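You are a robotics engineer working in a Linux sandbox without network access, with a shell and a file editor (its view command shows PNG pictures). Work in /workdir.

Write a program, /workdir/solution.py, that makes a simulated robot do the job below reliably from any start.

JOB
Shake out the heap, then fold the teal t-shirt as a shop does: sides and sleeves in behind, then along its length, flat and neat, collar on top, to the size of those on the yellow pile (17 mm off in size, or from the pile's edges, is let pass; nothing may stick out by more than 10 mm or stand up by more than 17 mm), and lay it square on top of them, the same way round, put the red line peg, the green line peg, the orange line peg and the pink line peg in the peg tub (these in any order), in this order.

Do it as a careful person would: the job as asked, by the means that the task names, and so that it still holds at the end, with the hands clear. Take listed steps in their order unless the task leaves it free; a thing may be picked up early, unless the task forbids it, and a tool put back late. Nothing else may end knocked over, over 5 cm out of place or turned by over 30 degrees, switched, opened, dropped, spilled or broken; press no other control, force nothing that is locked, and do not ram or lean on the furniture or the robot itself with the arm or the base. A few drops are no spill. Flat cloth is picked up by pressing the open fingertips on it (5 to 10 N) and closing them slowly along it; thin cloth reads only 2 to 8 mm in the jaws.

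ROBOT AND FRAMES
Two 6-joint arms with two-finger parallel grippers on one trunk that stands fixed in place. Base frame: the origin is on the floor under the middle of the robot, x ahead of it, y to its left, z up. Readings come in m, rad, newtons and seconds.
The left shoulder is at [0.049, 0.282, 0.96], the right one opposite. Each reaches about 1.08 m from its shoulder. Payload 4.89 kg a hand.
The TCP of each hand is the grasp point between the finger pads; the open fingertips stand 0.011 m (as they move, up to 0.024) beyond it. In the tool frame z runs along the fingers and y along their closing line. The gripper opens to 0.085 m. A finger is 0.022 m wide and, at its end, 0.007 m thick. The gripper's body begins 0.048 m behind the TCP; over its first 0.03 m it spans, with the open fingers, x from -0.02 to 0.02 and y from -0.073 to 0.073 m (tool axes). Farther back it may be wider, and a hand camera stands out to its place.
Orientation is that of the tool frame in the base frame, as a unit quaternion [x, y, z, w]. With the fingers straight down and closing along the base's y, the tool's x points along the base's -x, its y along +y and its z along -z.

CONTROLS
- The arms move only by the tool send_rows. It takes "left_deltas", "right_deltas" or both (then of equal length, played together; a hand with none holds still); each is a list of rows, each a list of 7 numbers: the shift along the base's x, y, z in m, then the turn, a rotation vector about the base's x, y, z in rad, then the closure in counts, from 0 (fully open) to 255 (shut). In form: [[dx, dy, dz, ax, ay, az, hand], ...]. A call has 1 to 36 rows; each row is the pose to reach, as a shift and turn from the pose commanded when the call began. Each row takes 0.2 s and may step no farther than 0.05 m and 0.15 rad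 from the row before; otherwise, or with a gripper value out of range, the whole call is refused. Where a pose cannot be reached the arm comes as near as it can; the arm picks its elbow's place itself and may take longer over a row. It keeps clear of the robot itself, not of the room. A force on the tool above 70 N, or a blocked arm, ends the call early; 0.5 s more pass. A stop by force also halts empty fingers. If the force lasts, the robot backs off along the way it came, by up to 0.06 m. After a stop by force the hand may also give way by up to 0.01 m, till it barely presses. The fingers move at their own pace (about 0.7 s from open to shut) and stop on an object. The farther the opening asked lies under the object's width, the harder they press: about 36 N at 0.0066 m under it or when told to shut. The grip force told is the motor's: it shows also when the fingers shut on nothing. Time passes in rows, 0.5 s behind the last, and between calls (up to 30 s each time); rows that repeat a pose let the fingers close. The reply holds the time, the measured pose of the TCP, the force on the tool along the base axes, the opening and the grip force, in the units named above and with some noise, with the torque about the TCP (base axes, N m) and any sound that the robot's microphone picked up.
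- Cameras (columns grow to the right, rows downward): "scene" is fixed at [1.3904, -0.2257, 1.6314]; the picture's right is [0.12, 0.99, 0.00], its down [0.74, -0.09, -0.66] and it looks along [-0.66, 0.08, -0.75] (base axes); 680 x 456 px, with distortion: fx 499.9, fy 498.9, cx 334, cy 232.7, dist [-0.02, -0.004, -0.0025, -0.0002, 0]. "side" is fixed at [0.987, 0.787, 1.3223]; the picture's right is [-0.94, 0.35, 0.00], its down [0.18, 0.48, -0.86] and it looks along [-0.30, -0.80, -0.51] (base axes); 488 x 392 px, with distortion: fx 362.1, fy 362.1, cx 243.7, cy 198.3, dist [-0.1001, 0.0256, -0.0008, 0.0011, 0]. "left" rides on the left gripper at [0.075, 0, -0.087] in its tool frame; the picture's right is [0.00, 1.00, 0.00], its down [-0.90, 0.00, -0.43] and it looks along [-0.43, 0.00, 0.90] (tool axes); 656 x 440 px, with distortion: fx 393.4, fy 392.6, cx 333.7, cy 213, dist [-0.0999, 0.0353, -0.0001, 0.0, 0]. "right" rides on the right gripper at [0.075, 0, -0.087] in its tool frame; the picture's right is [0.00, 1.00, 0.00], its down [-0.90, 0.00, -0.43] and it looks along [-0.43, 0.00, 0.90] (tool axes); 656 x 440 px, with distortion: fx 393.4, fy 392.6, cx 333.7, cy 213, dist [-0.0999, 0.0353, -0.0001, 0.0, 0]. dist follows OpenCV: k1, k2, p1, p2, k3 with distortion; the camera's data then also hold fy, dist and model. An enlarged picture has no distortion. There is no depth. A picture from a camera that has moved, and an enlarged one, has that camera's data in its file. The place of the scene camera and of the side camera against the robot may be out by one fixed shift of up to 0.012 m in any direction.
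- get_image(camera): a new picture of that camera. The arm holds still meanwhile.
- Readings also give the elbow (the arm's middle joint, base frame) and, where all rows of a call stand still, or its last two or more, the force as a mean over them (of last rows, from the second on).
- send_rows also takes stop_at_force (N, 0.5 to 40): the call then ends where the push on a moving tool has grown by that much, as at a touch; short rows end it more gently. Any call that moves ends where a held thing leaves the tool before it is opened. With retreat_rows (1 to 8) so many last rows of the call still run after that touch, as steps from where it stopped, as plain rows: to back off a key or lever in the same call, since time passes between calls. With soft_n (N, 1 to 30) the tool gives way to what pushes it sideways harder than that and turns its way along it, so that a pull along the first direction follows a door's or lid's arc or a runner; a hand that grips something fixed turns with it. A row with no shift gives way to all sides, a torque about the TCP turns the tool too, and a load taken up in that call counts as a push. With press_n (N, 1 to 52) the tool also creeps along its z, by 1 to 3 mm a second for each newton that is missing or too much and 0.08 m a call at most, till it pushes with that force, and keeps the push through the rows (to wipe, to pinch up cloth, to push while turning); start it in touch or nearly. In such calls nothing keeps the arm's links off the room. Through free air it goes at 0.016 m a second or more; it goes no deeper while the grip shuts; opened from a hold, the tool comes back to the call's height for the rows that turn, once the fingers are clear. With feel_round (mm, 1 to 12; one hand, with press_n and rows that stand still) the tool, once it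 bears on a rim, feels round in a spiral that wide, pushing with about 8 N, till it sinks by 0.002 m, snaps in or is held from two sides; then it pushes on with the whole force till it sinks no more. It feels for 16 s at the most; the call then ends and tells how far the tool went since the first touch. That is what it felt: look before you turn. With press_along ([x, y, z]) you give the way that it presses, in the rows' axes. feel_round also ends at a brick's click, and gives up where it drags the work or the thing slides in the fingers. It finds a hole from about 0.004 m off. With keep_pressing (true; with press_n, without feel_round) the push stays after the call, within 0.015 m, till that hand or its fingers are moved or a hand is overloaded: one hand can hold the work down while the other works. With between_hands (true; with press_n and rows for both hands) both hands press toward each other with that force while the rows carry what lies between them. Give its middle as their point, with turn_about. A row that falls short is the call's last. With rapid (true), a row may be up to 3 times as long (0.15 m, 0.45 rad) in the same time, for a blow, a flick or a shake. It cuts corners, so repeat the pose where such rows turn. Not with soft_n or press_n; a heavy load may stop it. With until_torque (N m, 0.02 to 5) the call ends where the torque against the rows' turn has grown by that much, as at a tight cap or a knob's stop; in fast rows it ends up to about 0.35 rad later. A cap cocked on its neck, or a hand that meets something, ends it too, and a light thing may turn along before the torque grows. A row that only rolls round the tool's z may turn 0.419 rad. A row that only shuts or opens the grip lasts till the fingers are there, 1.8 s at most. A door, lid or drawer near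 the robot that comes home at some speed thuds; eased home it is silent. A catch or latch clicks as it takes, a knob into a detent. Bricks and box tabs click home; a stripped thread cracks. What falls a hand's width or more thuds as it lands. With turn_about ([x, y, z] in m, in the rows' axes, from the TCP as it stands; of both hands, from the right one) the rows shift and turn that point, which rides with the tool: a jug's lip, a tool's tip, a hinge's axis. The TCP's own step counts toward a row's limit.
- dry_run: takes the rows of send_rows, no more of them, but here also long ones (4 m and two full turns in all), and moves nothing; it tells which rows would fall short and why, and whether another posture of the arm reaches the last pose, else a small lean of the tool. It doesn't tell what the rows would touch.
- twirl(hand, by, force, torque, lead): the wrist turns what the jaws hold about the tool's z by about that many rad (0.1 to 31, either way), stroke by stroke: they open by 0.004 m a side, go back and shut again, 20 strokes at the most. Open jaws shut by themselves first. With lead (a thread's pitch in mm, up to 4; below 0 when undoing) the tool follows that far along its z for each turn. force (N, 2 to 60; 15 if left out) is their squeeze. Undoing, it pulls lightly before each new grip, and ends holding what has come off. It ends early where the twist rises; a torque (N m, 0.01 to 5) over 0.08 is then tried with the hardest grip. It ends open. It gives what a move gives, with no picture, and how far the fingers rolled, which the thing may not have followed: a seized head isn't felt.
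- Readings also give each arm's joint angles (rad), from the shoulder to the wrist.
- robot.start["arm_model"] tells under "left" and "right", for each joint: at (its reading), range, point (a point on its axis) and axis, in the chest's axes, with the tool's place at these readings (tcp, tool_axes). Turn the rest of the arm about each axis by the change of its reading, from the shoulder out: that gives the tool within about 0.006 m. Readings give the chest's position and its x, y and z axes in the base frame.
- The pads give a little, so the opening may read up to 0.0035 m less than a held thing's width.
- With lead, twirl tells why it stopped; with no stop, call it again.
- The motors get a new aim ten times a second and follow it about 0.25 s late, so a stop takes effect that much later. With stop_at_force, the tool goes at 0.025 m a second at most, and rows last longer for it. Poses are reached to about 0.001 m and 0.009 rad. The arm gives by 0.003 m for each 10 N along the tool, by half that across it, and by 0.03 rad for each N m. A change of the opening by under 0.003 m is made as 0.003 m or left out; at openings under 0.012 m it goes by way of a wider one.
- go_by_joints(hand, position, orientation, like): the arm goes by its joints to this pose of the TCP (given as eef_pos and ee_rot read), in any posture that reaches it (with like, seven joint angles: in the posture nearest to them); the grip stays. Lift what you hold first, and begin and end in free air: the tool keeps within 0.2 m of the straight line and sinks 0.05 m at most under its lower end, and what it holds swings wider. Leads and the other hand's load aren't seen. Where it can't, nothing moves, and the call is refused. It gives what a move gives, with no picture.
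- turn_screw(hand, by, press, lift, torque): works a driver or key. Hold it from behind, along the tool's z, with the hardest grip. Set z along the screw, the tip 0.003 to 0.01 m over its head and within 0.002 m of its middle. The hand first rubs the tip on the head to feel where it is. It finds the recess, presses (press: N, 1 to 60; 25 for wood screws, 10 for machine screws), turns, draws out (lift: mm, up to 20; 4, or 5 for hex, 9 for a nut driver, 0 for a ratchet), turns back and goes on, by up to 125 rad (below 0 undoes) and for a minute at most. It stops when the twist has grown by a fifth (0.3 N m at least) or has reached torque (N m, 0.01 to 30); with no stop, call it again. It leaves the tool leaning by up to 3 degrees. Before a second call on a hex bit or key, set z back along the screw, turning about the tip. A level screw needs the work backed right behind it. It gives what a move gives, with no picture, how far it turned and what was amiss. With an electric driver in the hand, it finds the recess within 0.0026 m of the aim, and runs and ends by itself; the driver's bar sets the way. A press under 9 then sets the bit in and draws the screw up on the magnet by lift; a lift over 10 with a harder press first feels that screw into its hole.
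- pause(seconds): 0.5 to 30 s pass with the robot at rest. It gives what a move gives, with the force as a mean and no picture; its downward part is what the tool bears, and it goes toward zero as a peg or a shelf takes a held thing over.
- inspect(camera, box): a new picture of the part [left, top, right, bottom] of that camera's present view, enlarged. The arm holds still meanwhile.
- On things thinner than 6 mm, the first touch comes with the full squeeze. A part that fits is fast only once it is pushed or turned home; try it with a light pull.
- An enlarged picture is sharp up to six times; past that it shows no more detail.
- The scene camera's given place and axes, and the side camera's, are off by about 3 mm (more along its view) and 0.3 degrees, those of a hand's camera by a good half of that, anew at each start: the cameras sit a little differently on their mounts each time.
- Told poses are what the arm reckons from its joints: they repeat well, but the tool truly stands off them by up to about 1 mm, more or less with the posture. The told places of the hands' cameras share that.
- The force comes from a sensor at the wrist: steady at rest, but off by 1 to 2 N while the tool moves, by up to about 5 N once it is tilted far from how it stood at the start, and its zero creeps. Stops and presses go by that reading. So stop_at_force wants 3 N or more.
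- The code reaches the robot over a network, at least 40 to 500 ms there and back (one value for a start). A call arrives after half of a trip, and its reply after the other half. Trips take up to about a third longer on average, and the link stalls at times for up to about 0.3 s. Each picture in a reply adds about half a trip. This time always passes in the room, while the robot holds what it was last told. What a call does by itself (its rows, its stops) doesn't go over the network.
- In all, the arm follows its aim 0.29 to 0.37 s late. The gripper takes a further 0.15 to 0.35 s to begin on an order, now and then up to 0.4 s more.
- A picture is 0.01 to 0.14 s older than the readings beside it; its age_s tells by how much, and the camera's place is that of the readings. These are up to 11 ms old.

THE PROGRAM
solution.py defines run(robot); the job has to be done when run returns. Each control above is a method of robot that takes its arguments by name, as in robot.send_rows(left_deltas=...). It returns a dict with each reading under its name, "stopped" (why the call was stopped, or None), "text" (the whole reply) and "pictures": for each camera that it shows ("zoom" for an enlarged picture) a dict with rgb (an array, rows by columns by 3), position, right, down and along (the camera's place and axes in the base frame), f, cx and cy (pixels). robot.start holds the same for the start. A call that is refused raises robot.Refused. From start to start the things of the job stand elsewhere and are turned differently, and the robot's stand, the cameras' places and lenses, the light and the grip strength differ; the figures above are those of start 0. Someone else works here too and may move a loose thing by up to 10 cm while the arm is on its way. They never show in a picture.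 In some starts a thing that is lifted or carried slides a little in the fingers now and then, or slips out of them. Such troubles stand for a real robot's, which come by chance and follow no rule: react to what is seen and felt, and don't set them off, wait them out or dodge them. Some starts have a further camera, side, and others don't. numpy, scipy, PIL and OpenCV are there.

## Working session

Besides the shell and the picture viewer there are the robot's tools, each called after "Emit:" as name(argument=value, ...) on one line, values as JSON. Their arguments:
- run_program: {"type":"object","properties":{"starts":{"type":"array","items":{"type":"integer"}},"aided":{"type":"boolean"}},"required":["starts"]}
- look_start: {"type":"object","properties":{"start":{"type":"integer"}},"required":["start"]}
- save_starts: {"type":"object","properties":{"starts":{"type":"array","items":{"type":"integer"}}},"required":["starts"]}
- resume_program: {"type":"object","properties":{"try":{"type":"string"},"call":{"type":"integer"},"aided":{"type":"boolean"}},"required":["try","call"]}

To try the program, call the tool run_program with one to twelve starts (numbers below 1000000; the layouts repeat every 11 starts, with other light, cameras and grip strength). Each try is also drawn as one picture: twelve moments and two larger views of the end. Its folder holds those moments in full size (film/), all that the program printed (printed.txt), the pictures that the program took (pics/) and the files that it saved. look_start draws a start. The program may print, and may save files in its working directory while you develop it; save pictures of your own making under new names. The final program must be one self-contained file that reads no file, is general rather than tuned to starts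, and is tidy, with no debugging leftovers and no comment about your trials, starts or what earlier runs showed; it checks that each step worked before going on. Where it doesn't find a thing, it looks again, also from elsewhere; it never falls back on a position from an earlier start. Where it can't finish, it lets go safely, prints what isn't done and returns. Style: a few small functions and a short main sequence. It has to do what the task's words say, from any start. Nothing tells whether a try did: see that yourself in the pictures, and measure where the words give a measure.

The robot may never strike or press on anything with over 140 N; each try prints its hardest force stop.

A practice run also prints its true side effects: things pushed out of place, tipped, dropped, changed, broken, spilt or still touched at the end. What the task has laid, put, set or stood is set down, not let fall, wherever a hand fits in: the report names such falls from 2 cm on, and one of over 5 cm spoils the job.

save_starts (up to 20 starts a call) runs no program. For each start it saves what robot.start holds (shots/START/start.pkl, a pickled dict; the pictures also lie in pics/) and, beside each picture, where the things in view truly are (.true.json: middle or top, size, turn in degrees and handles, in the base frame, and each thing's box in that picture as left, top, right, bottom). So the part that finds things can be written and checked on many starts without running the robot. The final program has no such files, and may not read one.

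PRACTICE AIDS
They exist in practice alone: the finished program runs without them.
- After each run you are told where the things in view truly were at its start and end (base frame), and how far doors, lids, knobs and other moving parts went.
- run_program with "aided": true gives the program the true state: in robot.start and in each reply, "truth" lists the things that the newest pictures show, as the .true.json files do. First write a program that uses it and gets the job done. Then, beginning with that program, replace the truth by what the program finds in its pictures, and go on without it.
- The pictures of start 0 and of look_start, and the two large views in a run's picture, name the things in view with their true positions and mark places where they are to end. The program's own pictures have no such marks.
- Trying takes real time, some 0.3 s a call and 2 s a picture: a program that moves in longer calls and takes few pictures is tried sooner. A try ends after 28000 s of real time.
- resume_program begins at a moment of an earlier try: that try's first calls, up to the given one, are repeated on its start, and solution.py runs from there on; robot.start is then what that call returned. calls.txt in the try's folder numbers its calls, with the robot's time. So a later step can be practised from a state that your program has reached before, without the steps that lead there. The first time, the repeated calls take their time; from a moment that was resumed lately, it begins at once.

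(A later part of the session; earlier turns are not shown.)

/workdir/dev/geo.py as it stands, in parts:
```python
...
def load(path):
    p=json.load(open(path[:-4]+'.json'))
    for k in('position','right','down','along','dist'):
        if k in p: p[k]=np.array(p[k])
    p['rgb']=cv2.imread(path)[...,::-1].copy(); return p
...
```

```bash
cd /workdir; cat dev/geo.py dev/mont.py dev/pp.sh dev/tops.py; ls runs; ls dev v | head -80
```

```text
import numpy as np, cv2
def project(p,P):
    P=np.asarray(P,float); d=P-p['position']
    z=d@p['along']; x=d@p['right']/z; y=d@p['down']/z
    k=p.get('dist'); 
    if k is not None:
        r2=x*x+y*y; s=1+k[0]*r2+k[1]*r2*r2+k[4]*r2**3
        x,y=x*s+2*k[2]*x*y+k[3]*(r2+2*x*x), y*s+k[2]*(r2+2*y*y)+2*k[3]*x*y
    return np.stack([x*p['f']+p['cx'],y*p.get('fy',p['f'])+p['cy']],-1)
def ortho(p,z=0.74,x0=0.4,x1=1.5,y0=-0.8,y1=0.9,res=0.002):
    xs=np.arange(x1,x0,-res); ys=np.arange(y1,y0,-res)
    X,Y=np.meshgrid(xs,ys,indexing='ij')
    uv=project(p,np.stack([X,Y,np.full_like(X,z)],-1)).astype(np.float32)
    return cv2.remap(p['rgb'][...,::-1].copy(),uv[...,0],uv[...,1],cv2.INTER_CUBIC)
def grid(im,x0=0.4,x1=1.5,y0=-0.8,y1=0.9,res=0.002,step=0.1):
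    for x in np.arange(np.ceil(x0/step)*step,x1,step):
        r=int((x1-x)/res); cv2.line(im,(0,r),(im.shape[1],r),(255,255,255),1); cv2.putText(im,f'{x:.2f}',(2,r-2),0,0.4,(0,0,255),1)
    for y in np.arange(np.ceil(y0/step)*step,y1,step):
        c=int((y1-y)/res); cv2.line(im,(c,0),(c,im.shape[0]),(255,255,255),1); cv2.putText(im,f'{y:.2f}',(c+2,12),0,0.4,(0,0,255),1)
    return im
import json
def load(path):
    p=json.load(open(path[:-4]+'.json'))
    for k in('position','right','down','along','dist'):
        if k in p: p[k]=np.array(p[k])
    p['rgb']=cv2.imread(path)[...,::-1].copy(); return p
def top(path,z=0.745,box=(0.5,1.1,-0.3,0.4),res=0.001,g=True,step=0.05):
    p=load(path) if isinstance(path,str) else path
    im=ortho(p,z,*box,res)
    if g:
        im=cv2.addWeighted(im,0.75,grid(im.copy(),*box,res,step),0.25,0)
        x0,x1,y0,y1=box
        for x in np.arange(np.ceil(x0/step)*step,x1,step): cv2.putText(im,f'{x:.2f}',(2,int((x1-x)/res)-2),0,0.4,(0,0,255),1)
        for y in np.arange(np.ceil(y0/step)*step,y1,step): cv2.putText(im,f'{y:.2f}',(int((y1-y)/res)+2,12),0,0.4,(0,0,255),1)
    return im
import sys, numpy as np, cv2
def mont(ims, cols, out, scale=1.0, labels=None):
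    ims=[cv2.imread(i) if isinstance(i,str) else i for i in ims]
    h=max(i.shape[0] for i in ims); w=max(i.shape[1] for i in ims)
    rows=(len(ims)+cols-1)//cols
    M=np.zeros((rows*h,cols*w,3),np.uint8)
    for k,i in enumerate(ims):
        if i.ndim==2: i=cv2.cvtColor(i,cv2.COLOR_GRAY2BGR)
        i=i.copy()
        if labels: cv2.putText(i,str(labels[k]),(5,int(18/scale)),0,0.55/scale,(255,255,255),max(1,int(1.5/scale)))
        M[(k//cols)*h:(k//cols)*h+i.shape[0],(k%cols)*w:(k%cols)*w+i.shape[1]]=i
    if scale!=1: M=cv2.resize(M,None,fx=scale,fy=scale,interpolation=cv2.INTER_AREA)
    cv2.imwrite(out,M)
if __name__=='__main__':
    import os
    mont(sys.argv[4:],int(sys.argv[2]),sys.argv[1],float(sys.argv[3]),[os.path.basename(a)[:-4] for a in sys.argv[4:]])
#!/bin/bash
# usage: pp.sh cols scale rundirs... : montage of the program's own pictures
c=$1; s=$2; shift; shift
python3 /workdir/dev/mont.py /workdir/v/a.png $c $s $(for d in "$@"; do ls /workdir/runs/$d/pics/*.png | grep -v '/000_'; done)
import sys,glob; sys.path.insert(0,'/workdir/dev')
from geo import *; from mont import *
cols=int(sys.argv[1]); res=float(sys.argv[2]); pat=sys.argv[3]; ims=[]; L=[]
import os
YC=float(os.environ.get('YC',0))
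def both(f):
    box=(0.52,1.08,YC-0.29,YC+0.29); im=top(f,res=res,box=box,step=0.1)
    n=int(f.split('/')[-1][:3]); g=f[:-12]+f'{n+1:03d}_right.png'
    if pat=='left' and os.path.exists(g):
        r=top(g,res=res,box=box,step=0.1); k=im.shape[1]//2; im[:,k:]=r[:,k:]
    return im
for d in sys.argv[4:]:
    fs=[f for f in sorted(glob.glob(f'/workdir/runs/{d}/pics/*{pat}.png')) if '/000_' not in f]
    for f in fs: ims.append(both(f)); L.append(d[4:]+' '+f.split('/')[-1][:3])
    while len(ims)%cols: ims.append(np.zeros((5,5,3),np.uint8)); L.append('')
mont(ims,cols,'/workdir/v/a.png',1,L)
002_start0
003_start0
003_start1
003_start2
003_start3
004_start18
004_start29
004_start40
004_start7
005_start17
005_start28
005_start39
005_start50
005_start6
005_start61
006_start17
006_start28
006_start39
006_start50
006_start6
006_start61
006_start72
006_start83
dev:
__pycache__
geo.py
lib.py
mont.py
ops.py
pp.sh
tops.py

v:
a.png
```

```bash
cd /workdir; for d in runs/006_start*; do echo $d; tail -2 $d/log.txt | cut -c1-250; done; YC=0 python3 dev/tops.py 7 0.002 left 006_start39 006_start28 006_start72 006_start61; cat shots/0/pics/*scene.true.json | head -120
```

```text
runs/006_start17
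pic scene {'centre': [0.73, -0.424, 0.797], 'corners': [[0.81, -0.337, 0.792], [0.593, -0.413, 0.792], [0.627, -0.477, 0.803], [0.894, -0.42, 0.745]], 'top_z': 0.834, 'own_corners': [[0.636, -0.398, 0.804], [0.863, -0.403, 0.771], [0.888, -0.418, 0.7
pic side {'centre': [0.73, -0.424, 0.797], 'corners': [[0.81, -0.337, 0.792], [0.593, -0.413, 0.792], [0.627, -0.477, 0.803], [0.894, -0.42, 0.745]], 'top_z': 0.834, 'own_corners': [[0.636, -0.398, 0.804], [0.863, -0.403, 0.771], [0.888, -0.418, 0.74
runs/006_start28
pic scene {'centre': [0.732, -0.346, 0.782], 'corners': [[0.737, -0.215, 0.742], [0.584, -0.445, 0.805], [0.622, -0.464, 0.801], [0.89, -0.285, 0.742]], 'top_z': 0.848, 'own_corners': [[0.67, -0.378, 0.822], [0.69, -0.368, 0.82], [0.737, -0.215, 0.74
pic side {'centre': [0.732, -0.346, 0.782], 'corners': [[0.737, -0.215, 0.742], [0.584, -0.445, 0.805], [0.622, -0.464, 0.801], [0.89, -0.285, 0.742]], 'top_z': 0.848, 'own_corners': [[0.67, -0.378, 0.822], [0.69, -0.368, 0.82], [0.737, -0.215, 0.742
runs/006_start39
pic scene {'centre': [0.734, -0.423, 0.797], 'corners': [[0.776, -0.321, 0.8], [0.603, -0.444, 0.79], [0.758, -0.527, 0.778], [0.894, -0.376, 0.746]], 'top_z': 0.84, 'own_corners': [[0.76, -0.426, 0.831], [0.854, -0.446, 0.787], [0.885, -0.386, 0.741
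pic side {'centre': [0.734, -0.423, 0.797], 'corners': [[0.776, -0.321, 0.8], [0.603, -0.444, 0.79], [0.758, -0.527, 0.778], [0.894, -0.376, 0.746]], 'top_z': 0.84, 'own_corners': [[0.76, -0.426, 0.831], [0.854, -0.446, 0.787], [0.885, -0.386, 0.741]
runs/006_start50
pic scene {'centre': [0.705, -0.144, 0.763], 'corners': [[0.851, -0.124, 0.749], [0.618, -0.069, 0.752], [0.628, -0.218, 0.742], [0.802, -0.216, 0.753]], 'top_z': 0.826, 'own_corners': [[0.851, -0.124, 0.749], [0.674, -0.073, 0.767], [0.688, -0.139, 
pic side {'centre': [0.705, -0.144, 0.763], 'corners': [[0.851, -0.124, 0.749], [0.618, -0.069, 0.752], [0.628, -0.218, 0.742], [0.802, -0.216, 0.753]], 'top_z': 0.826, 'own_corners': [[0.851, -0.124, 0.749], [0.674, -0.073, 0.767], [0.688, -0.139, 0
runs/006_start6
pic scene {'centre': [0.731, -0.409, 0.799], 'corners': [[0.8, -0.295, 0.757], [0.597, -0.412, 0.797], [0.64, -0.472, 0.796], [0.831, -0.492, 0.788]], 'top_z': 0.846, 'own_corners': [[0.779, -0.364, 0.783], [0.772, -0.511, 0.779], [0.826, -0.431, 0.8
pic side {'centre': [0.731, -0.409, 0.799], 'corners': [[0.8, -0.295, 0.757], [0.597, -0.412, 0.797], [0.64, -0.472, 0.796], [0.831, -0.492, 0.788]], 'top_z': 0.846, 'own_corners': [[0.779, -0.364, 0.783], [0.772, -0.511, 0.779], [0.826, -0.431, 0.8]
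runs/006_start61
pic scene {'centre': [0.712, -0.426, 0.8], 'corners': [[0.755, -0.314, 0.787], [0.58, -0.414, 0.79], [0.739, -0.523, 0.784], [0.87, -0.419, 0.749]], 'top_z': 0.837, 'own_corners': [[0.733, -0.469, 0.816], [0.831, -0.394, 0.791], [0.864, -0.42, 0.744]
pic side {'centre': [0.712, -0.426, 0.8], 'corners': [[0.755, -0.314, 0.787], [0.58, -0.414, 0.79], [0.739, -0.523, 0.784], [0.87, -0.419, 0.749]], 'top_z': 0.837, 'own_corners': [[0.733, -0.469, 0.816], [0.831, -0.394, 0.791], [0.864, -0.42, 0.744],
runs/006_start72
pic scene {'centre': [0.711, -0.417, 0.798], 'corners': [[0.771, -0.3, 0.781], [0.603, -0.404, 0.799], [0.664, -0.5, 0.795], [0.84, -0.484, 0.755]], 'top_z': 0.837, 'own_corners': [[0.799, -0.376, 0.783], [0.768, -0.417, 0.783], [0.842, -0.464, 0.758
pic side {'centre': [0.711, -0.417, 0.798], 'corners': [[0.771, -0.3, 0.781], [0.603, -0.404, 0.799], [0.664, -0.5, 0.795], [0.84, -0.484, 0.755]], 'top_z': 0.837, 'own_corners': [[0.799, -0.376, 0.783], [0.768, -0.417, 0.783], [0.842, -0.464, 0.758]
runs/006_start83
pic scene {'centre': [0.727, -0.422, 0.798], 'corners': [[0.763, -0.296, 0.788], [0.59, -0.41, 0.792], [0.745, -0.53, 0.786], [0.88, -0.403, 0.747]], 'top_z': 0.848, 'own_corners': [[0.712, -0.381, 0.829], [0.85, -0.375, 0.767], [0.875, -0.392, 0.741
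pic side {'centre': [0.727, -0.422, 0.798], 'corners': [[0.763, -0.296, 0.788], [0.59, -0.41, 0.792], [0.745, -0.53, 0.786], [0.88, -0.403, 0.747]], 'top_z': 0.848, 'own_corners': [[0.712, -0.381, 0.829], [0.85, -0.375, 0.767], [0.875, -0.392, 0.741]
{"time_s": 0.0, "things": [{"name": "teal t-shirt", "centre": [0.958, -0.439, 0.772], "corners": [[1.026, -0.355, 0.742], [0.849, -0.47, 0.745], [0.882, -0.522, 0.744], [1.084, -0.424, 0.748]], "top_z": 0.851, "own_corners": [[0.941, -0.516, 0.741], [0.953, -0.444, 0.741], [1.066, -0.417, 0.741], [0.87, -0.471, 0.741]], "lies_open": 0.21, "neck": [1.002, -0.364, 0.745], "box": [141, 337, 244, 456]}, {"name": "red line peg", "centre": [0.74, 0.374, 0.748], "size": [0.022, 0.06, 0.016], "yaw": 36.0, "tilt": 0, "foot_top_z": [0.74, 0.756], "box": [549, 243, 572, 265]}, {"name": "tub", "top": [0.905, 0.25, 0.752], "size": [0.124, 0.104], "yaw": -90.0}, {"name": "green line peg", "centre": [0.788, 0.231, 0.756], "size": [0.022, 0.06, 0.016], "yaw": -141.0, "tilt": 0, "foot_top_z": [0.748, 0.764], "box": [496, 265, 518, 289]}, {"name": "orange line peg", "centre": [0.669, 0.309, 0.753], "size": [0.022, 0.06, 0.016], "yaw": 90.0, "tilt": 9, "foot_top_z": [0.74, 0.765], "box": [512, 223, 530, 244]}, {"name": "pink line peg", "centre": [0.728, 0.21, 0.756], "size": [0.022, 0.06, 0.016], "yaw": -15.0, "tilt": 0, "foot_top_z": [0.748, 0.764], "box": [476, 251, 505, 263]}, {"name": "cream laundry board", "centre": [0.83, 0.25, 0.744], "size": [0.16, 0.28, 0.008], "yaw": -90.0, "tilt": 0, "foot_top_z": [0.74, 0.748], "box": [466, 241, 587, 357]}]}
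```

View /workdir/v/a.png

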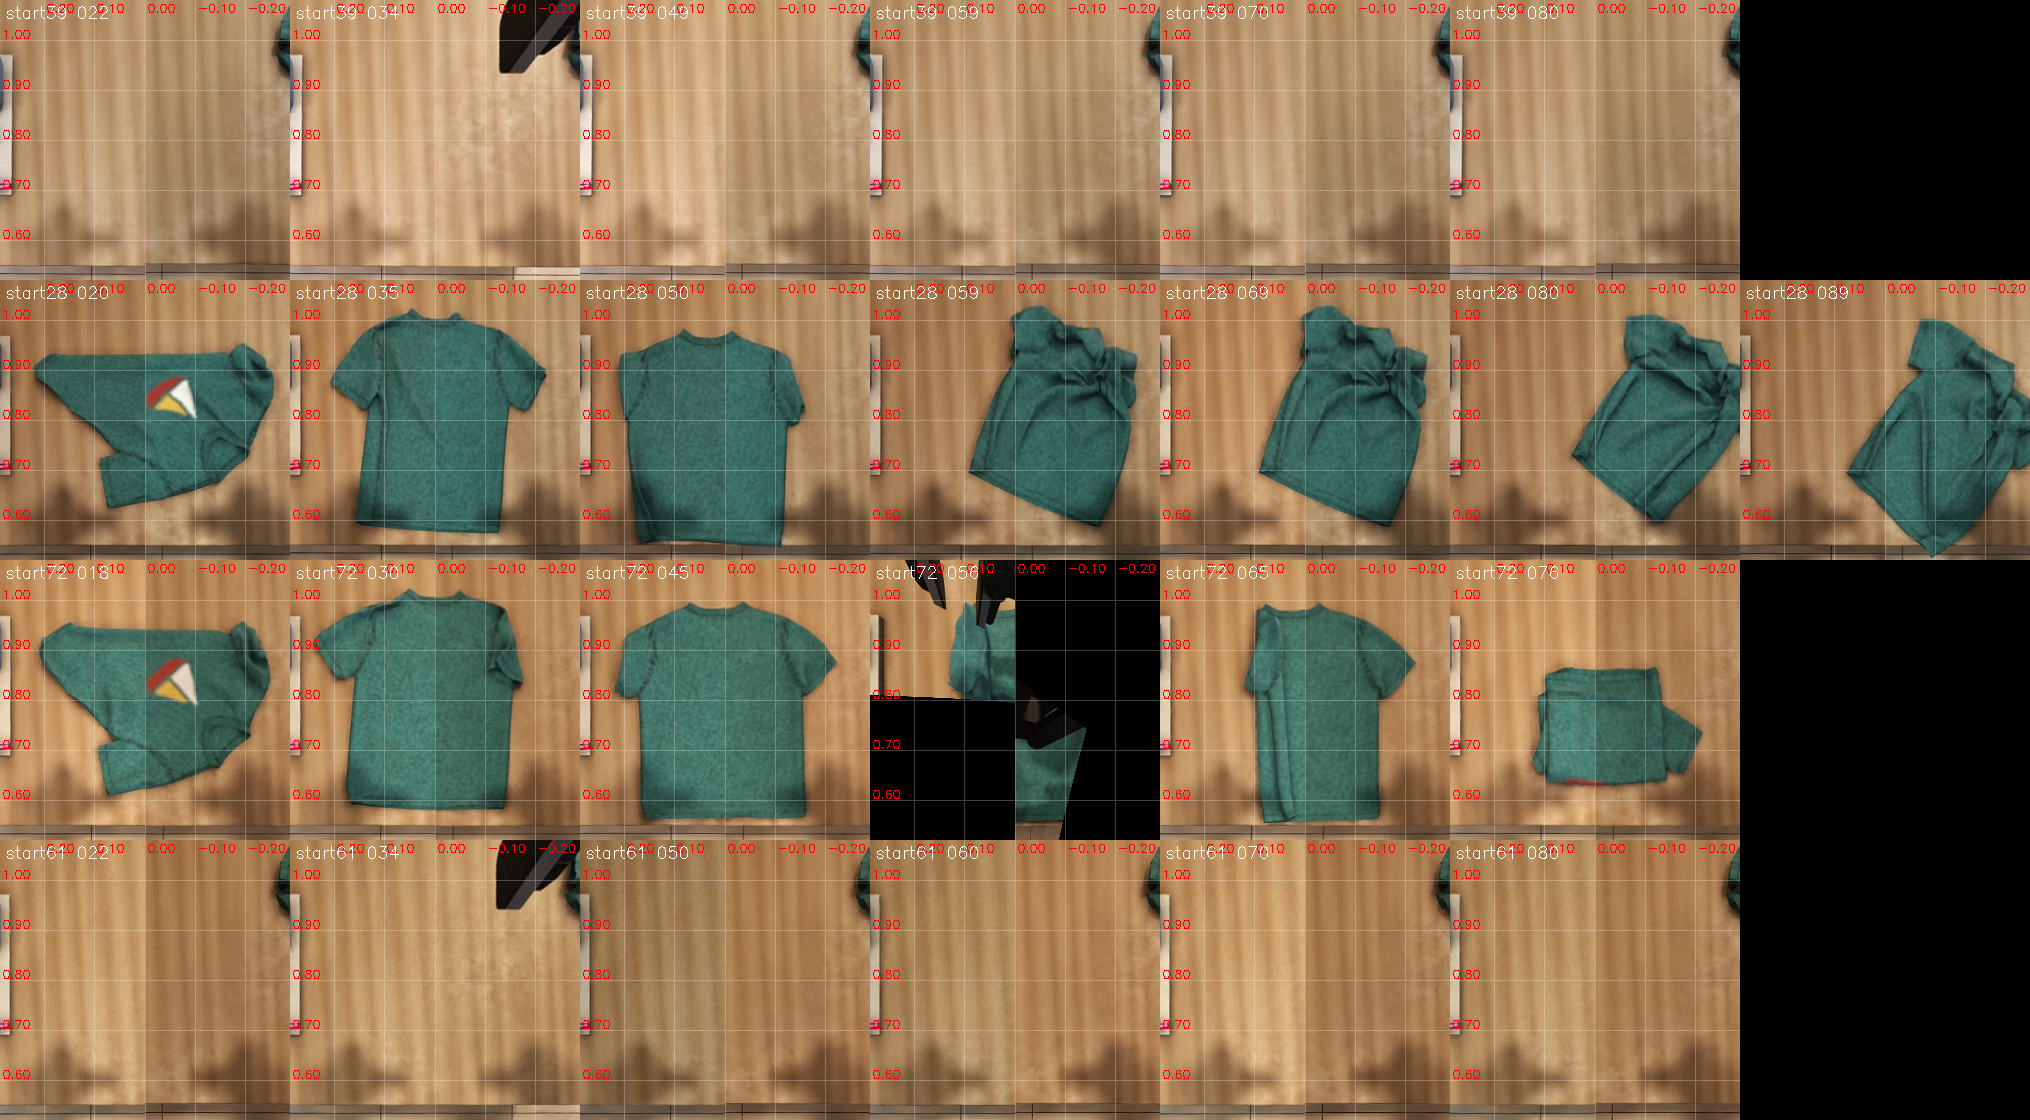

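View /workdir/start0/pics/000_scene.png

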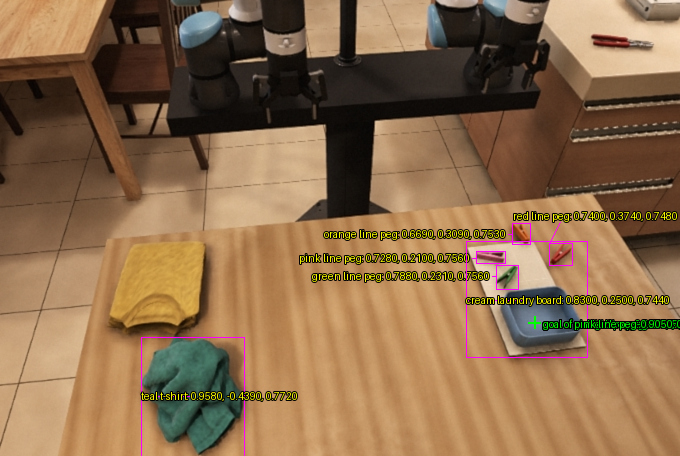

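```bash
cd /workdir; ls runs/006_start72/pics | grep png | tr '\n' ' '; python3 dev/mont.py v/a.png 3 1.0 runs/006_start72/pics/076_left.png $(ls runs/006_start72/pics/08*.png runs/006_start72/pics/09*.png); python3 - <<'E'
import json,glob
for s in range(11):
    T={}
    for f in glob.glob(f'shots/{s}/pics/*.true.json'):
        for t in json.load(open(f))['things']: T[t['name']]=t
    print(s,[ (k[:14],v.get('centre',v.get('top'))[:2],v.get('yaw')) for k,v in T.items() if 'peg' not in k])
E
```

```text
000_left.png 000_right.png 000_scene.png 000_side.png 006_scene.png 018_left.png 019_right.png 030_left.png 031_right.png 039_scene.png 040_side.png 045_left.png 046_right.png 056_left.png 057_right.png 065_left.png 066_right.png 076_left.png 077_right.png 083_scene.png 084_side.png 089_right.png 090_scene.png 091_side.png 0 [('teal t-shirt', [0.958, -0.439], None), ('tub', [0.905, 0.25], -90.0), ('cream laundry ', [0.83, 0.25], -90.0)]
1 [('teal t-shirt', [1.018, -0.317], None), ('tub', [0.905, 0.45], -90.0), ('folded yellow ', [0.752, -0.204], -89.0), ('cream laundry ', [0.83, 0.45], -90.0)]
2 [('teal t-shirt', [1.022, -0.39], None), ('tub', [0.937, 0.379], -92.0), ('folded yellow ', [0.724, -0.293], -105.0), ('cream laundry ', [0.862, 0.381], -92.0)]
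3 [('teal t-shirt', [0.959, -0.361], None), ('tub', [0.908, 0.378], -90.0), ('folded yellow ', [0.731, -0.286], -106.0)]
4 [('teal t-shirt', [0.982, -0.281], None), ('tub', [0.853, 0.556], 173.0), ('folded yellow ', [0.707, -0.215], -89.0), ('cream laundry ', [0.83, 0.45], -90.0)]
5 [('teal t-shirt', [0.988, -0.285], None), ('tub', [0.862, 0.557], -92.0), ('folded yellow ', [0.704, -0.186], -99.0)]
6 [('teal t-shirt', [0.965, -0.367], None), ('tub', [0.905, 0.35], -90.0), ('folded yellow ', [0.713, -0.421], -85.0), ('cream laundry ', [0.83, 0.35], -90.0)]
7 [('teal t-shirt', [1.012, -0.407], None), ('tub', [0.93, 0.379], -91.0), ('folded yellow ', [0.726, -0.384], -86.0), ('cream laundry ', [0.855, 0.38], -91.0)]
8 [('teal t-shirt', [0.993, -0.476], None), ('tub', [0.905, 0.3], -90.0), ('folded yellow ', [0.709, -0.35], -88.0), ('cream laundry ', [0.83, 0.3], -90.0)]
9 [('teal t-shirt', [0.951, -0.343], None), ('tub', [0.93, 0.37], -85.0), ('cream laundry ', [0.855, 0.363], -85.0), ('folded yellow ', [0.725, -0.306], -68.0)]
10 [('teal t-shirt', [0.968, -0.463], None), ('tub', [0.905, 0.25], -90.0), ('cream laundry ', [0.83, 0.25], -90.0), ('folded yellow ', [0.697, -0.417], -91.0)]
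```

View /workdir/v/a.png

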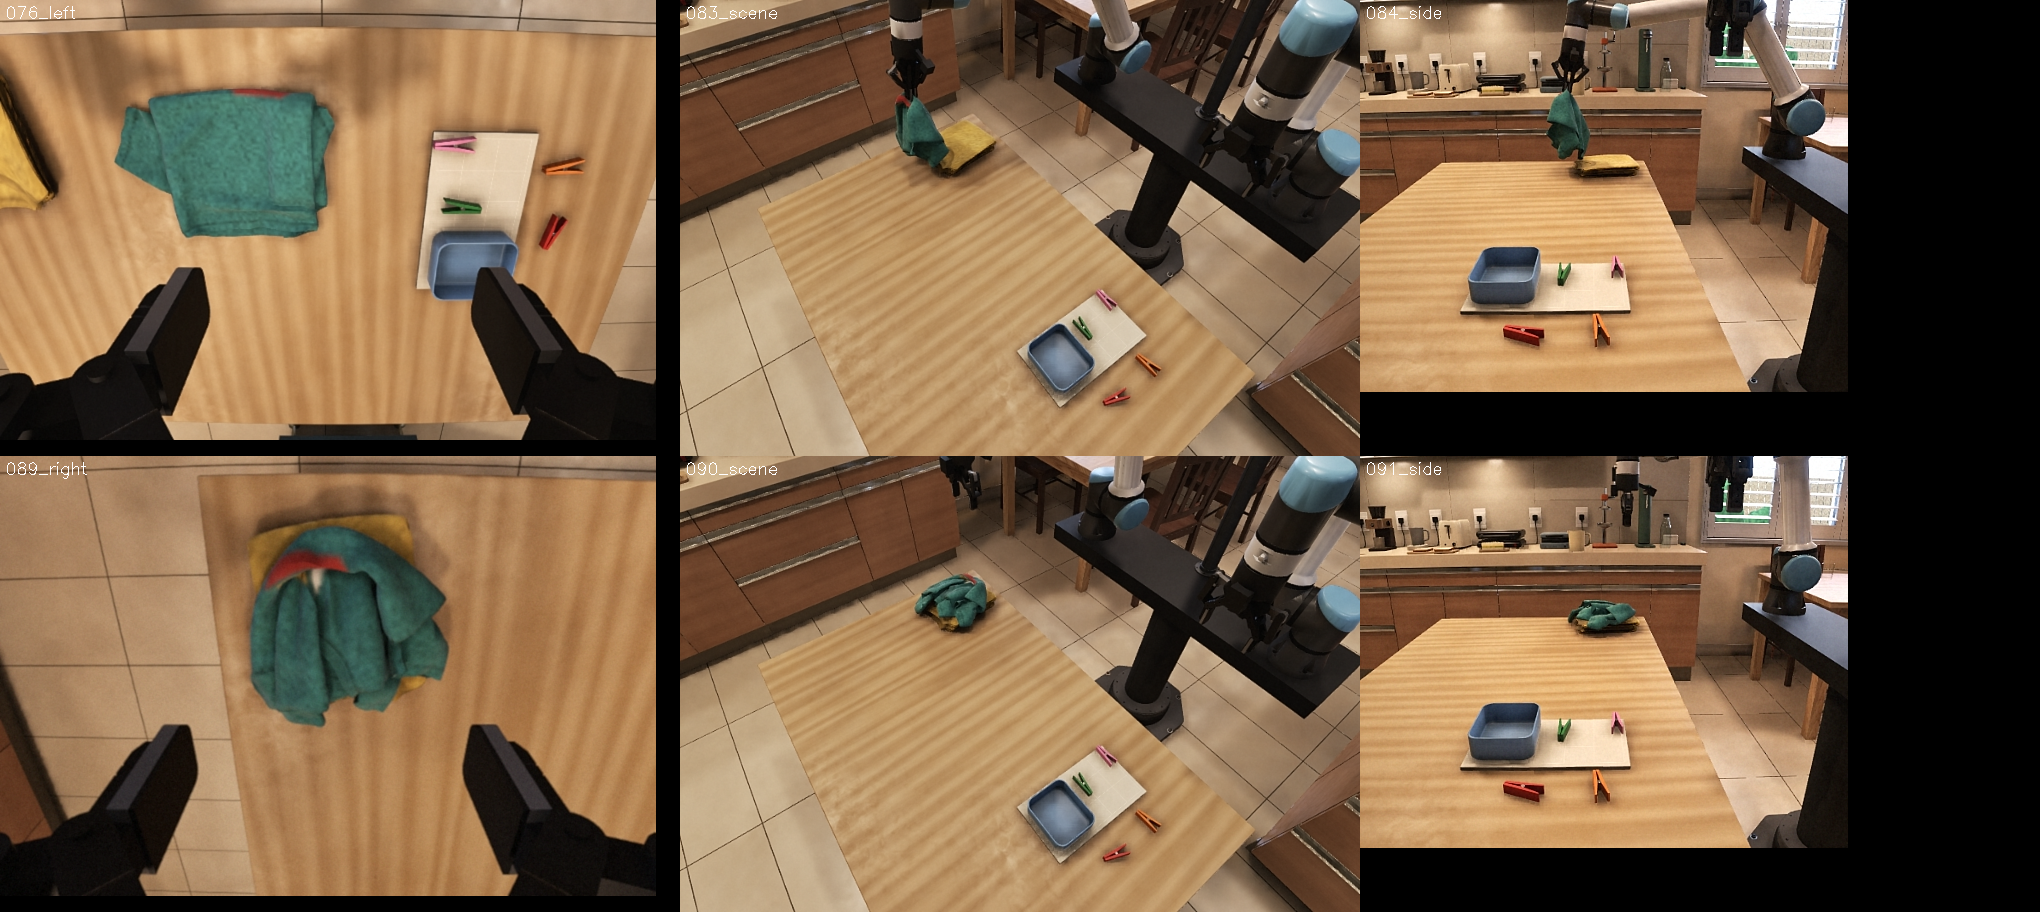

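```bash
cd /workdir; for d in runs/006_start{6,28,50,72} runs/005_start*; do echo $d $(grep -E '^pic left' $d/log.txt | sed -E "s/.*'top_z': ([0-9.]+).*'lies_open': ([0-9.]+).*/\1\/\2/" | tr '\n' ' '); done; cut -c1-220 runs/006_start72/log.txt | sed -n 1,100p | grep -v '^pic'
```

```text
runs/006_start6 0.77/0.69 0.761/0.97 0.768/0.93 0.786/0.79 0.786/0.79 0.778/0.68 0.778/0.45
runs/006_start28 0.77/0.67 0.766/0.88 0.765/0.87 0.79/0.66 0.79/0.66 0.784/0.61 0.782/0.7
runs/006_start50 0.77/0.71 0.763/0.88 0.769/0.94 0.79/0.64 0.795/0.52 0.795/0.52 0.787/0.52
runs/006_start72 0.77/0.72 0.769/0.92 0.762/0.96 0.787/0.72 0.787/0.72 0.783/0.43
runs/005_start17 0.768/0.66 0.789/0.86 0.776/0.85 0.777/0.85 0.777/0.85 0.776/0.59
runs/005_start28 0.767/0.69 0.777/0.84 0.774/0.86 0.775/0.86 0.775/0.86 0.776/0.59
runs/005_start39 0.766/0.68 0.77/0.88 0.769/0.78 0.768/0.81 0.771/0.45
runs/005_start50 0.771/0.71 0.774/0.89 0.773/0.83 0.772/0.84 0.779/0.51
runs/005_start6 0.768/0.7 0.769/0.92 0.779/0.84 0.777/0.84 0.777/0.84 0.778/0.57
runs/005_start61 0.77/0.69 0.774/0.82 0.774/0.82 0.774/0.82 0.786/0.64
[t=3.8 dt=3.8 real=7.4] L [0.55 0.4  1.05] w=0.0853 F=[0.4, -0.4, 0.6] R [ 0.913 -0.44   0.768] w=0.0420 F=[-0.6, -0.9, 2.8] stop=None
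[t=11.4 dt=7.6 real=59.2] L [0.55 0.4  1.05] w=0.0853 F=[0.7, -0.6, 0.4] R [ 0.914 -0.439  0.769] w=0.0063 F=[0.8, 0.5, 7.0] stop=None
[t=19.6 dt=8.2 real=48.9] L [0.55 0.4  1.05] w=0.0853 F=[-0.1, -0.1, 0.6] R [ 0.778 -0.25   0.846] w=0.0048 F=[0.0, 0.1, -0.2] stop=None
[t=23.5 dt=3.9 real=18.6] L [0.855 0.089 0.767] w=0.0407 F=[0.1, 0.5, 4.6] R [ 0.779 -0.25   0.845] w=0.0048 F=[-0.4, -0.5, -0.6] stop=None
[t=30.7 dt=7.2 real=43.4] L [0.854 0.089 0.768] w=0.0027 F=[-0.3, -1.4, 6.2] R [ 0.778 -0.25   0.846] w=0.0048 F=[-0.4, -0.6, -0.5] stop=None
[t=34.2 dt=3.5 real=23.8] L [0.681 0.181 1.116] w=0.0027 F=[0.4, -0.4, -0.2] R [ 0.68 -0.18  1.12] w=0.0048 F=[0.0, -0.4, -0.4] stop=None
[t=36.0 dt=1.8 real=10.2] L [0.678 0.19  1.121] w=0.0027 F=[0.0, -0.9, -0.7] R [ 0.68 -0.19  1.12] w=0.0048 F=[0.0, 0.8, -0.4] stop=None
[t=37.1 dt=1.1 real=6.6] L [0.68  0.2   1.119] w=0.0027 F=[0.7, -2.4, -0.8] R [ 0.68 -0.2   1.12] w=0.0048 F=[-0.1, 1.7, -0.6] stop=None
[t=40.9 dt=3.8 real=27.8] L [0.899 0.2   0.774] w=0.0027 F=[-0.1, -2.2, 1.6] R [ 0.899 -0.2    0.773] w=0.0053 F=[-0.6, 2.5, 0.9] stop=None
[t=42.2 dt=1.3 real=11.1] L [0.901 0.2   0.777] w=0.0300 F=[0.8, 0.3, 0.4] R [ 0.9   -0.201  0.776] w=0.0300 F=[-0.3, -0.3, -0.4] stop=None
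[t=45.2 dt=3.0 real=11.1] L [0.63  0.125 1.22 ] w=0.0848 F=[0.5, 1.2, -0.3] R [ 0.63  -0.125  1.22 ] w=0.0853 F=[-0.3, -0.4, -0.6] stop=None
[t=51.0 dt=5.8 real=7.0] L [ 0.653 -0.068  0.765] w=0.0399 F=[0.1, 0.6, 1.4] R [ 0.803 -0.228  0.765] w=0.0397 F=[-0.3, -0.3, 0.3] stop=None
[t=58.5 dt=7.5 real=48.4] L [ 0.652 -0.067  0.766] w=0.0040 F=[0.3, 1.3, 6.8] R [ 0.804 -0.229  0.766] w=0.0044 F=[-0.8, 0.4, 6.1] stop=None
[t=63.1 dt=4.6 real=26.6] L [0.55  0.111 1.226] w=0.0036 F=[0.6, 0.2, 0.6] R [ 0.551 -0.112  1.226] w=0.0021 F=[-0.5, -0.4, -0.4] stop=None
[t=68.2 dt=5.1 real=27.0] L [0.959 0.112 0.776] w=0.0036 F=[0.2, 0.4, 0.0] R [ 0.958 -0.112  0.776] w=0.0021 F=[0.0, -1.0, 0.0] stop=None
[t=70.0 dt=1.8 real=8.6] L [0.964 0.112 0.784] w=0.0296 F=[0.2, 0.1, -0.2] R [ 0.964 -0.112  0.783] w=0.0300 F=[-0.2, -0.8, -0.5] stop=None
[t=73.5 dt=3.5 real=7.0] L [0.63  0.126 1.22 ] w=0.0853 F=[0.7, 0.6, -0.4] R [ 0.631 -0.125  1.22 ] w=0.0848 F=[0.3, -0.2, -0.3] stop=None
[t=79.2 dt=5.7 real=8.8] L [0.608 0.153 0.765] w=0.0399 F=[0.2, 0.3, 2.3] R [ 0.597 -0.118  0.765] w=0.0399 F=[-0.3, -0.6, 1.0] stop=None
[t=91.2 dt=12.0 real=60.2] L [0.609 0.153 0.766] w=0.0044 F=[1.1, -1.3, 6.8] R [ 0.598 -0.119  0.766] w=0.0044 F=[-0.3, 0.7, 8.5] stop=None
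[t=94.7 dt=3.5 real=18.9] L [0.8   0.142 1.237] w=0.0027 F=[0.1, -0.9, -0.5] R [ 0.8   -0.143  1.236] w=0.0040 F=[0.0, -0.8, -0.5] stop=None
[t=98.5 dt=3.8 real=16.4] L [0.799 0.142 1.238] w=0.0027 F=[0.7, -0.4, -1.3] R [ 0.799 -0.143  1.236] w=0.0040 F=[-0.2, -0.7, -0.8] stop=None
[t=104.3 dt=5.8 real=25.5] L [0.586 0.142 0.773] w=0.0027 F=[0.1, -0.3, 1.3] R [ 0.585 -0.142  0.774] w=0.0036 F=[0.4, -0.1, -0.1] stop=None
[t=105.7 dt=1.4 real=7.0] L [0.581 0.142 0.782] w=0.0300 F=[0.1, -0.2, -0.2] R [ 0.58  -0.142  0.783] w=0.0296 F=[0.0, -0.1, -0.3] stop=None
[t=109.4 dt=3.7 real=6.2] L [0.63  0.125 1.22 ] w=0.0853 F=[0.8, 0.0, 0.2] R [ 0.63  -0.125  1.219] w=0.0853 F=[-0.3, -0.3, -0.1] stop=None
[t=114.2 dt=4.8 real=9.1] L [0.866 0.148 0.767] w=0.0353 F=[-0.2, -0.2, 4.6] R [0.58  0.146 0.765] w=0.0357 F=[-0.5, 0.1, 1.9] stop=None
[t=122.3 dt=8.1 real=52.8] L [0.866 0.147 0.768] w=0.0036 F=[-0.7, 0.4, 7.6] R [0.58  0.146 0.766] w=0.0040 F=[0.9, 0.6, 5.9] stop=None
[t=126.3 dt=4.0 real=23.8] L [0.864 0.052 0.774] w=0.0036 F=[0.7, -0.6, 0.5] R [0.585 0.025 0.774] w=0.0040 F=[1.2, 1.1, 1.3] stop=None
[t=128.2 dt=1.9 real=8.7] L [0.864 0.043 0.78 ] w=0.0216 F=[1.2, 0.0, -0.6] R [0.585 0.017 0.78 ] w=0.0221 F=[1.0, 1.4, 0.7] stop=None
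[t=129.6 dt=1.4 real=4.0] L [0.864 0.018 0.805] w=0.0216 F=[0.3, -0.7, 0.0] R [ 0.586 -0.012  0.81 ] w=0.0221 F=[0.8, 1.2, 0.9] stop=None
[t=130.8 dt=1.2 real=1.7] L [0.863 0.02  0.856] w=0.0216 F=[1.7, -0.3, -0.2] R [ 0.586 -0.012  0.91 ] w=0.0221 F=[1.2, 0.8, 0.5] stop=None
[t=132.7 dt=1.9 real=1.2] L [0.855 0.016 0.856] w=0.0615 F=[0.1, -0.2, 0.8] R [ 0.594 -0.018  0.908] w=0.0619 F=[-0.1, 0.5, 1.6] stop=stopped in row 2 (left hand): the arm was blocked (arm near 
[t=135.7 dt=3.0 real=2.6] L [0.857 0.021 0.846] w=0.0000 F=[0.9, -1.3, 0.4] R [ 0.593 -0.013  0.901] w=0.0000 F=[0.7, 1.0, 1.2] stop=None
[t=137.6 dt=1.9 real=2.6] L [0.834 0.01  0.841] w=0.0000 F=[0.9, 0.1, 0.1] R [ 0.624 -0.031  0.889] w=0.0000 F=[0.2, 1.0, 0.3] stop=None
[t=139.4 dt=1.8 real=2.1] L [0.834 0.016 0.846] w=0.0221 F=[0.8, 0.4, -0.1] R [ 0.623 -0.025  0.894] w=0.0221 F=[0.9, 0.6, 0.7] stop=None
[t=140.4 dt=1.0 real=0.8] L [0.833 0.032 0.861] w=0.0221 F=[1.3, -0.3, -0.4] R [ 0.623 -0.019  0.9  ] w=0.0221 F=[0.8, 0.6, 1.1] stop=None
[t=143.1 dt=2.7 real=1.9] L [0.63  0.124 1.22 ] w=0.0848 F=[0.4, -0.2, 0.5] R [ 0.63  -0.125  1.22 ] w=0.0853 F=[-0.1, -0.6, -0.2] stop=None
L 0.43393423852706303
[t=147.9 dt=4.8 real=4.7] L [0.571 0.069 0.768] w=0.0397 F=[0.7, 0.4, 1.8] R [ 0.577 -0.066  0.766] w=0.0399 F=[-0.1, -0.2, 0.1] stop=None
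[t=159.9 dt=12.0 real=66.7] L [0.571 0.07  0.768] w=0.0040 F=[1.3, -0.4, 6.9] R [ 0.577 -0.067  0.766] w=0.0048 F=[-0.7, 0.7, 6.5] stop=None
[t=165.1 dt=5.2 real=32.3] L [0.819 0.081 0.776] w=0.0040 F=[-0.9, 0.3, 3.3] R [ 0.825 -0.055  0.774] w=0.0044 F=[-0.1, -0.1, 0.1] stop=None
[t=166.9 dt=1.8 real=10.4] L [0.827 0.082 0.782] w=0.0221 F=[0.3, 0.2, -0.1] R [ 0.834 -0.055  0.78 ] w=0.0225 F=[0.1, -0.5, -0.3] stop=None
[t=168.3 dt=1.4 real=6.9] L [0.857 0.083 0.811] w=0.0221 F=[-0.7, -0.4, 0.4] R [ 0.863 -0.054  0.81 ] w=0.0225 F=[-0.4, -0.3, 0.0] stop=None
[t=172.1 dt=3.8 real=3.3] L [0.63  0.126 1.22 ] w=0.0853 F=[1.0, 0.3, 0.6] R [ 0.63  -0.125  1.22 ] w=0.0853 F=[0.4, -0.4, -0.2] stop=None
[t=177.9 dt=5.8 real=5.0] L [0.55 0.35 1.15] w=0.0853 F=[0.2, 0.6, 0.3] R [0.665 0.006 0.769] w=0.0500 F=[0.3, 0.0, -0.1] stop=None
[t=181.0 dt=3.1 real=18.4] L [0.55 0.35 1.15] w=0.0853 F=[0.2, 0.5, 0.3] R [0.665 0.005 0.769] w=0.0063 F=[-1.4, -1.2, 8.0] stop=None
[t=189.0 dt=8.0 real=43.2] L [0.55 0.35 1.15] w=0.0853 F=[0.4, 0.6, 1.6] R [ 0.834 -0.398  1.041] w=0.0048 F=[0.0, -0.1, -0.9] stop=None
[t=190.3 dt=1.3 real=5.7] L [0.55 0.35 1.15] w=0.0853 F=[0.4, 0.3, 1.5] R [ 0.834 -0.398  1.036] w=0.0048 F=[0.2, -0.5, -0.9] stop=None
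[t=194.5 dt=4.2 real=22.7] L [0.55 0.35 1.15] w=0.0853 F=[0.5, 0.4, 0.6] R [ 0.599 -0.431  0.806] w=0.0048 F=[0.5, -1.0, 2.1] stop=None
[t=197.2 dt=2.7 real=11.3] L [0.55 0.35 1.15] w=0.0853 F=[0.8, 0.3, 0.5] R [ 0.594 -0.432  0.81 ] w=0.0359 F=[0.3, -0.8, 0.1] stop=None
[t=201.0 dt=3.8 real=7.2] L [0.55 0.35 1.15] w=0.0853 F=[-0.2, 0.2, 0.6] R [ 0.637 -0.425  1.1  ] w=0.0853 F=[-0.1, -0.2, -0.5] stop=None
```

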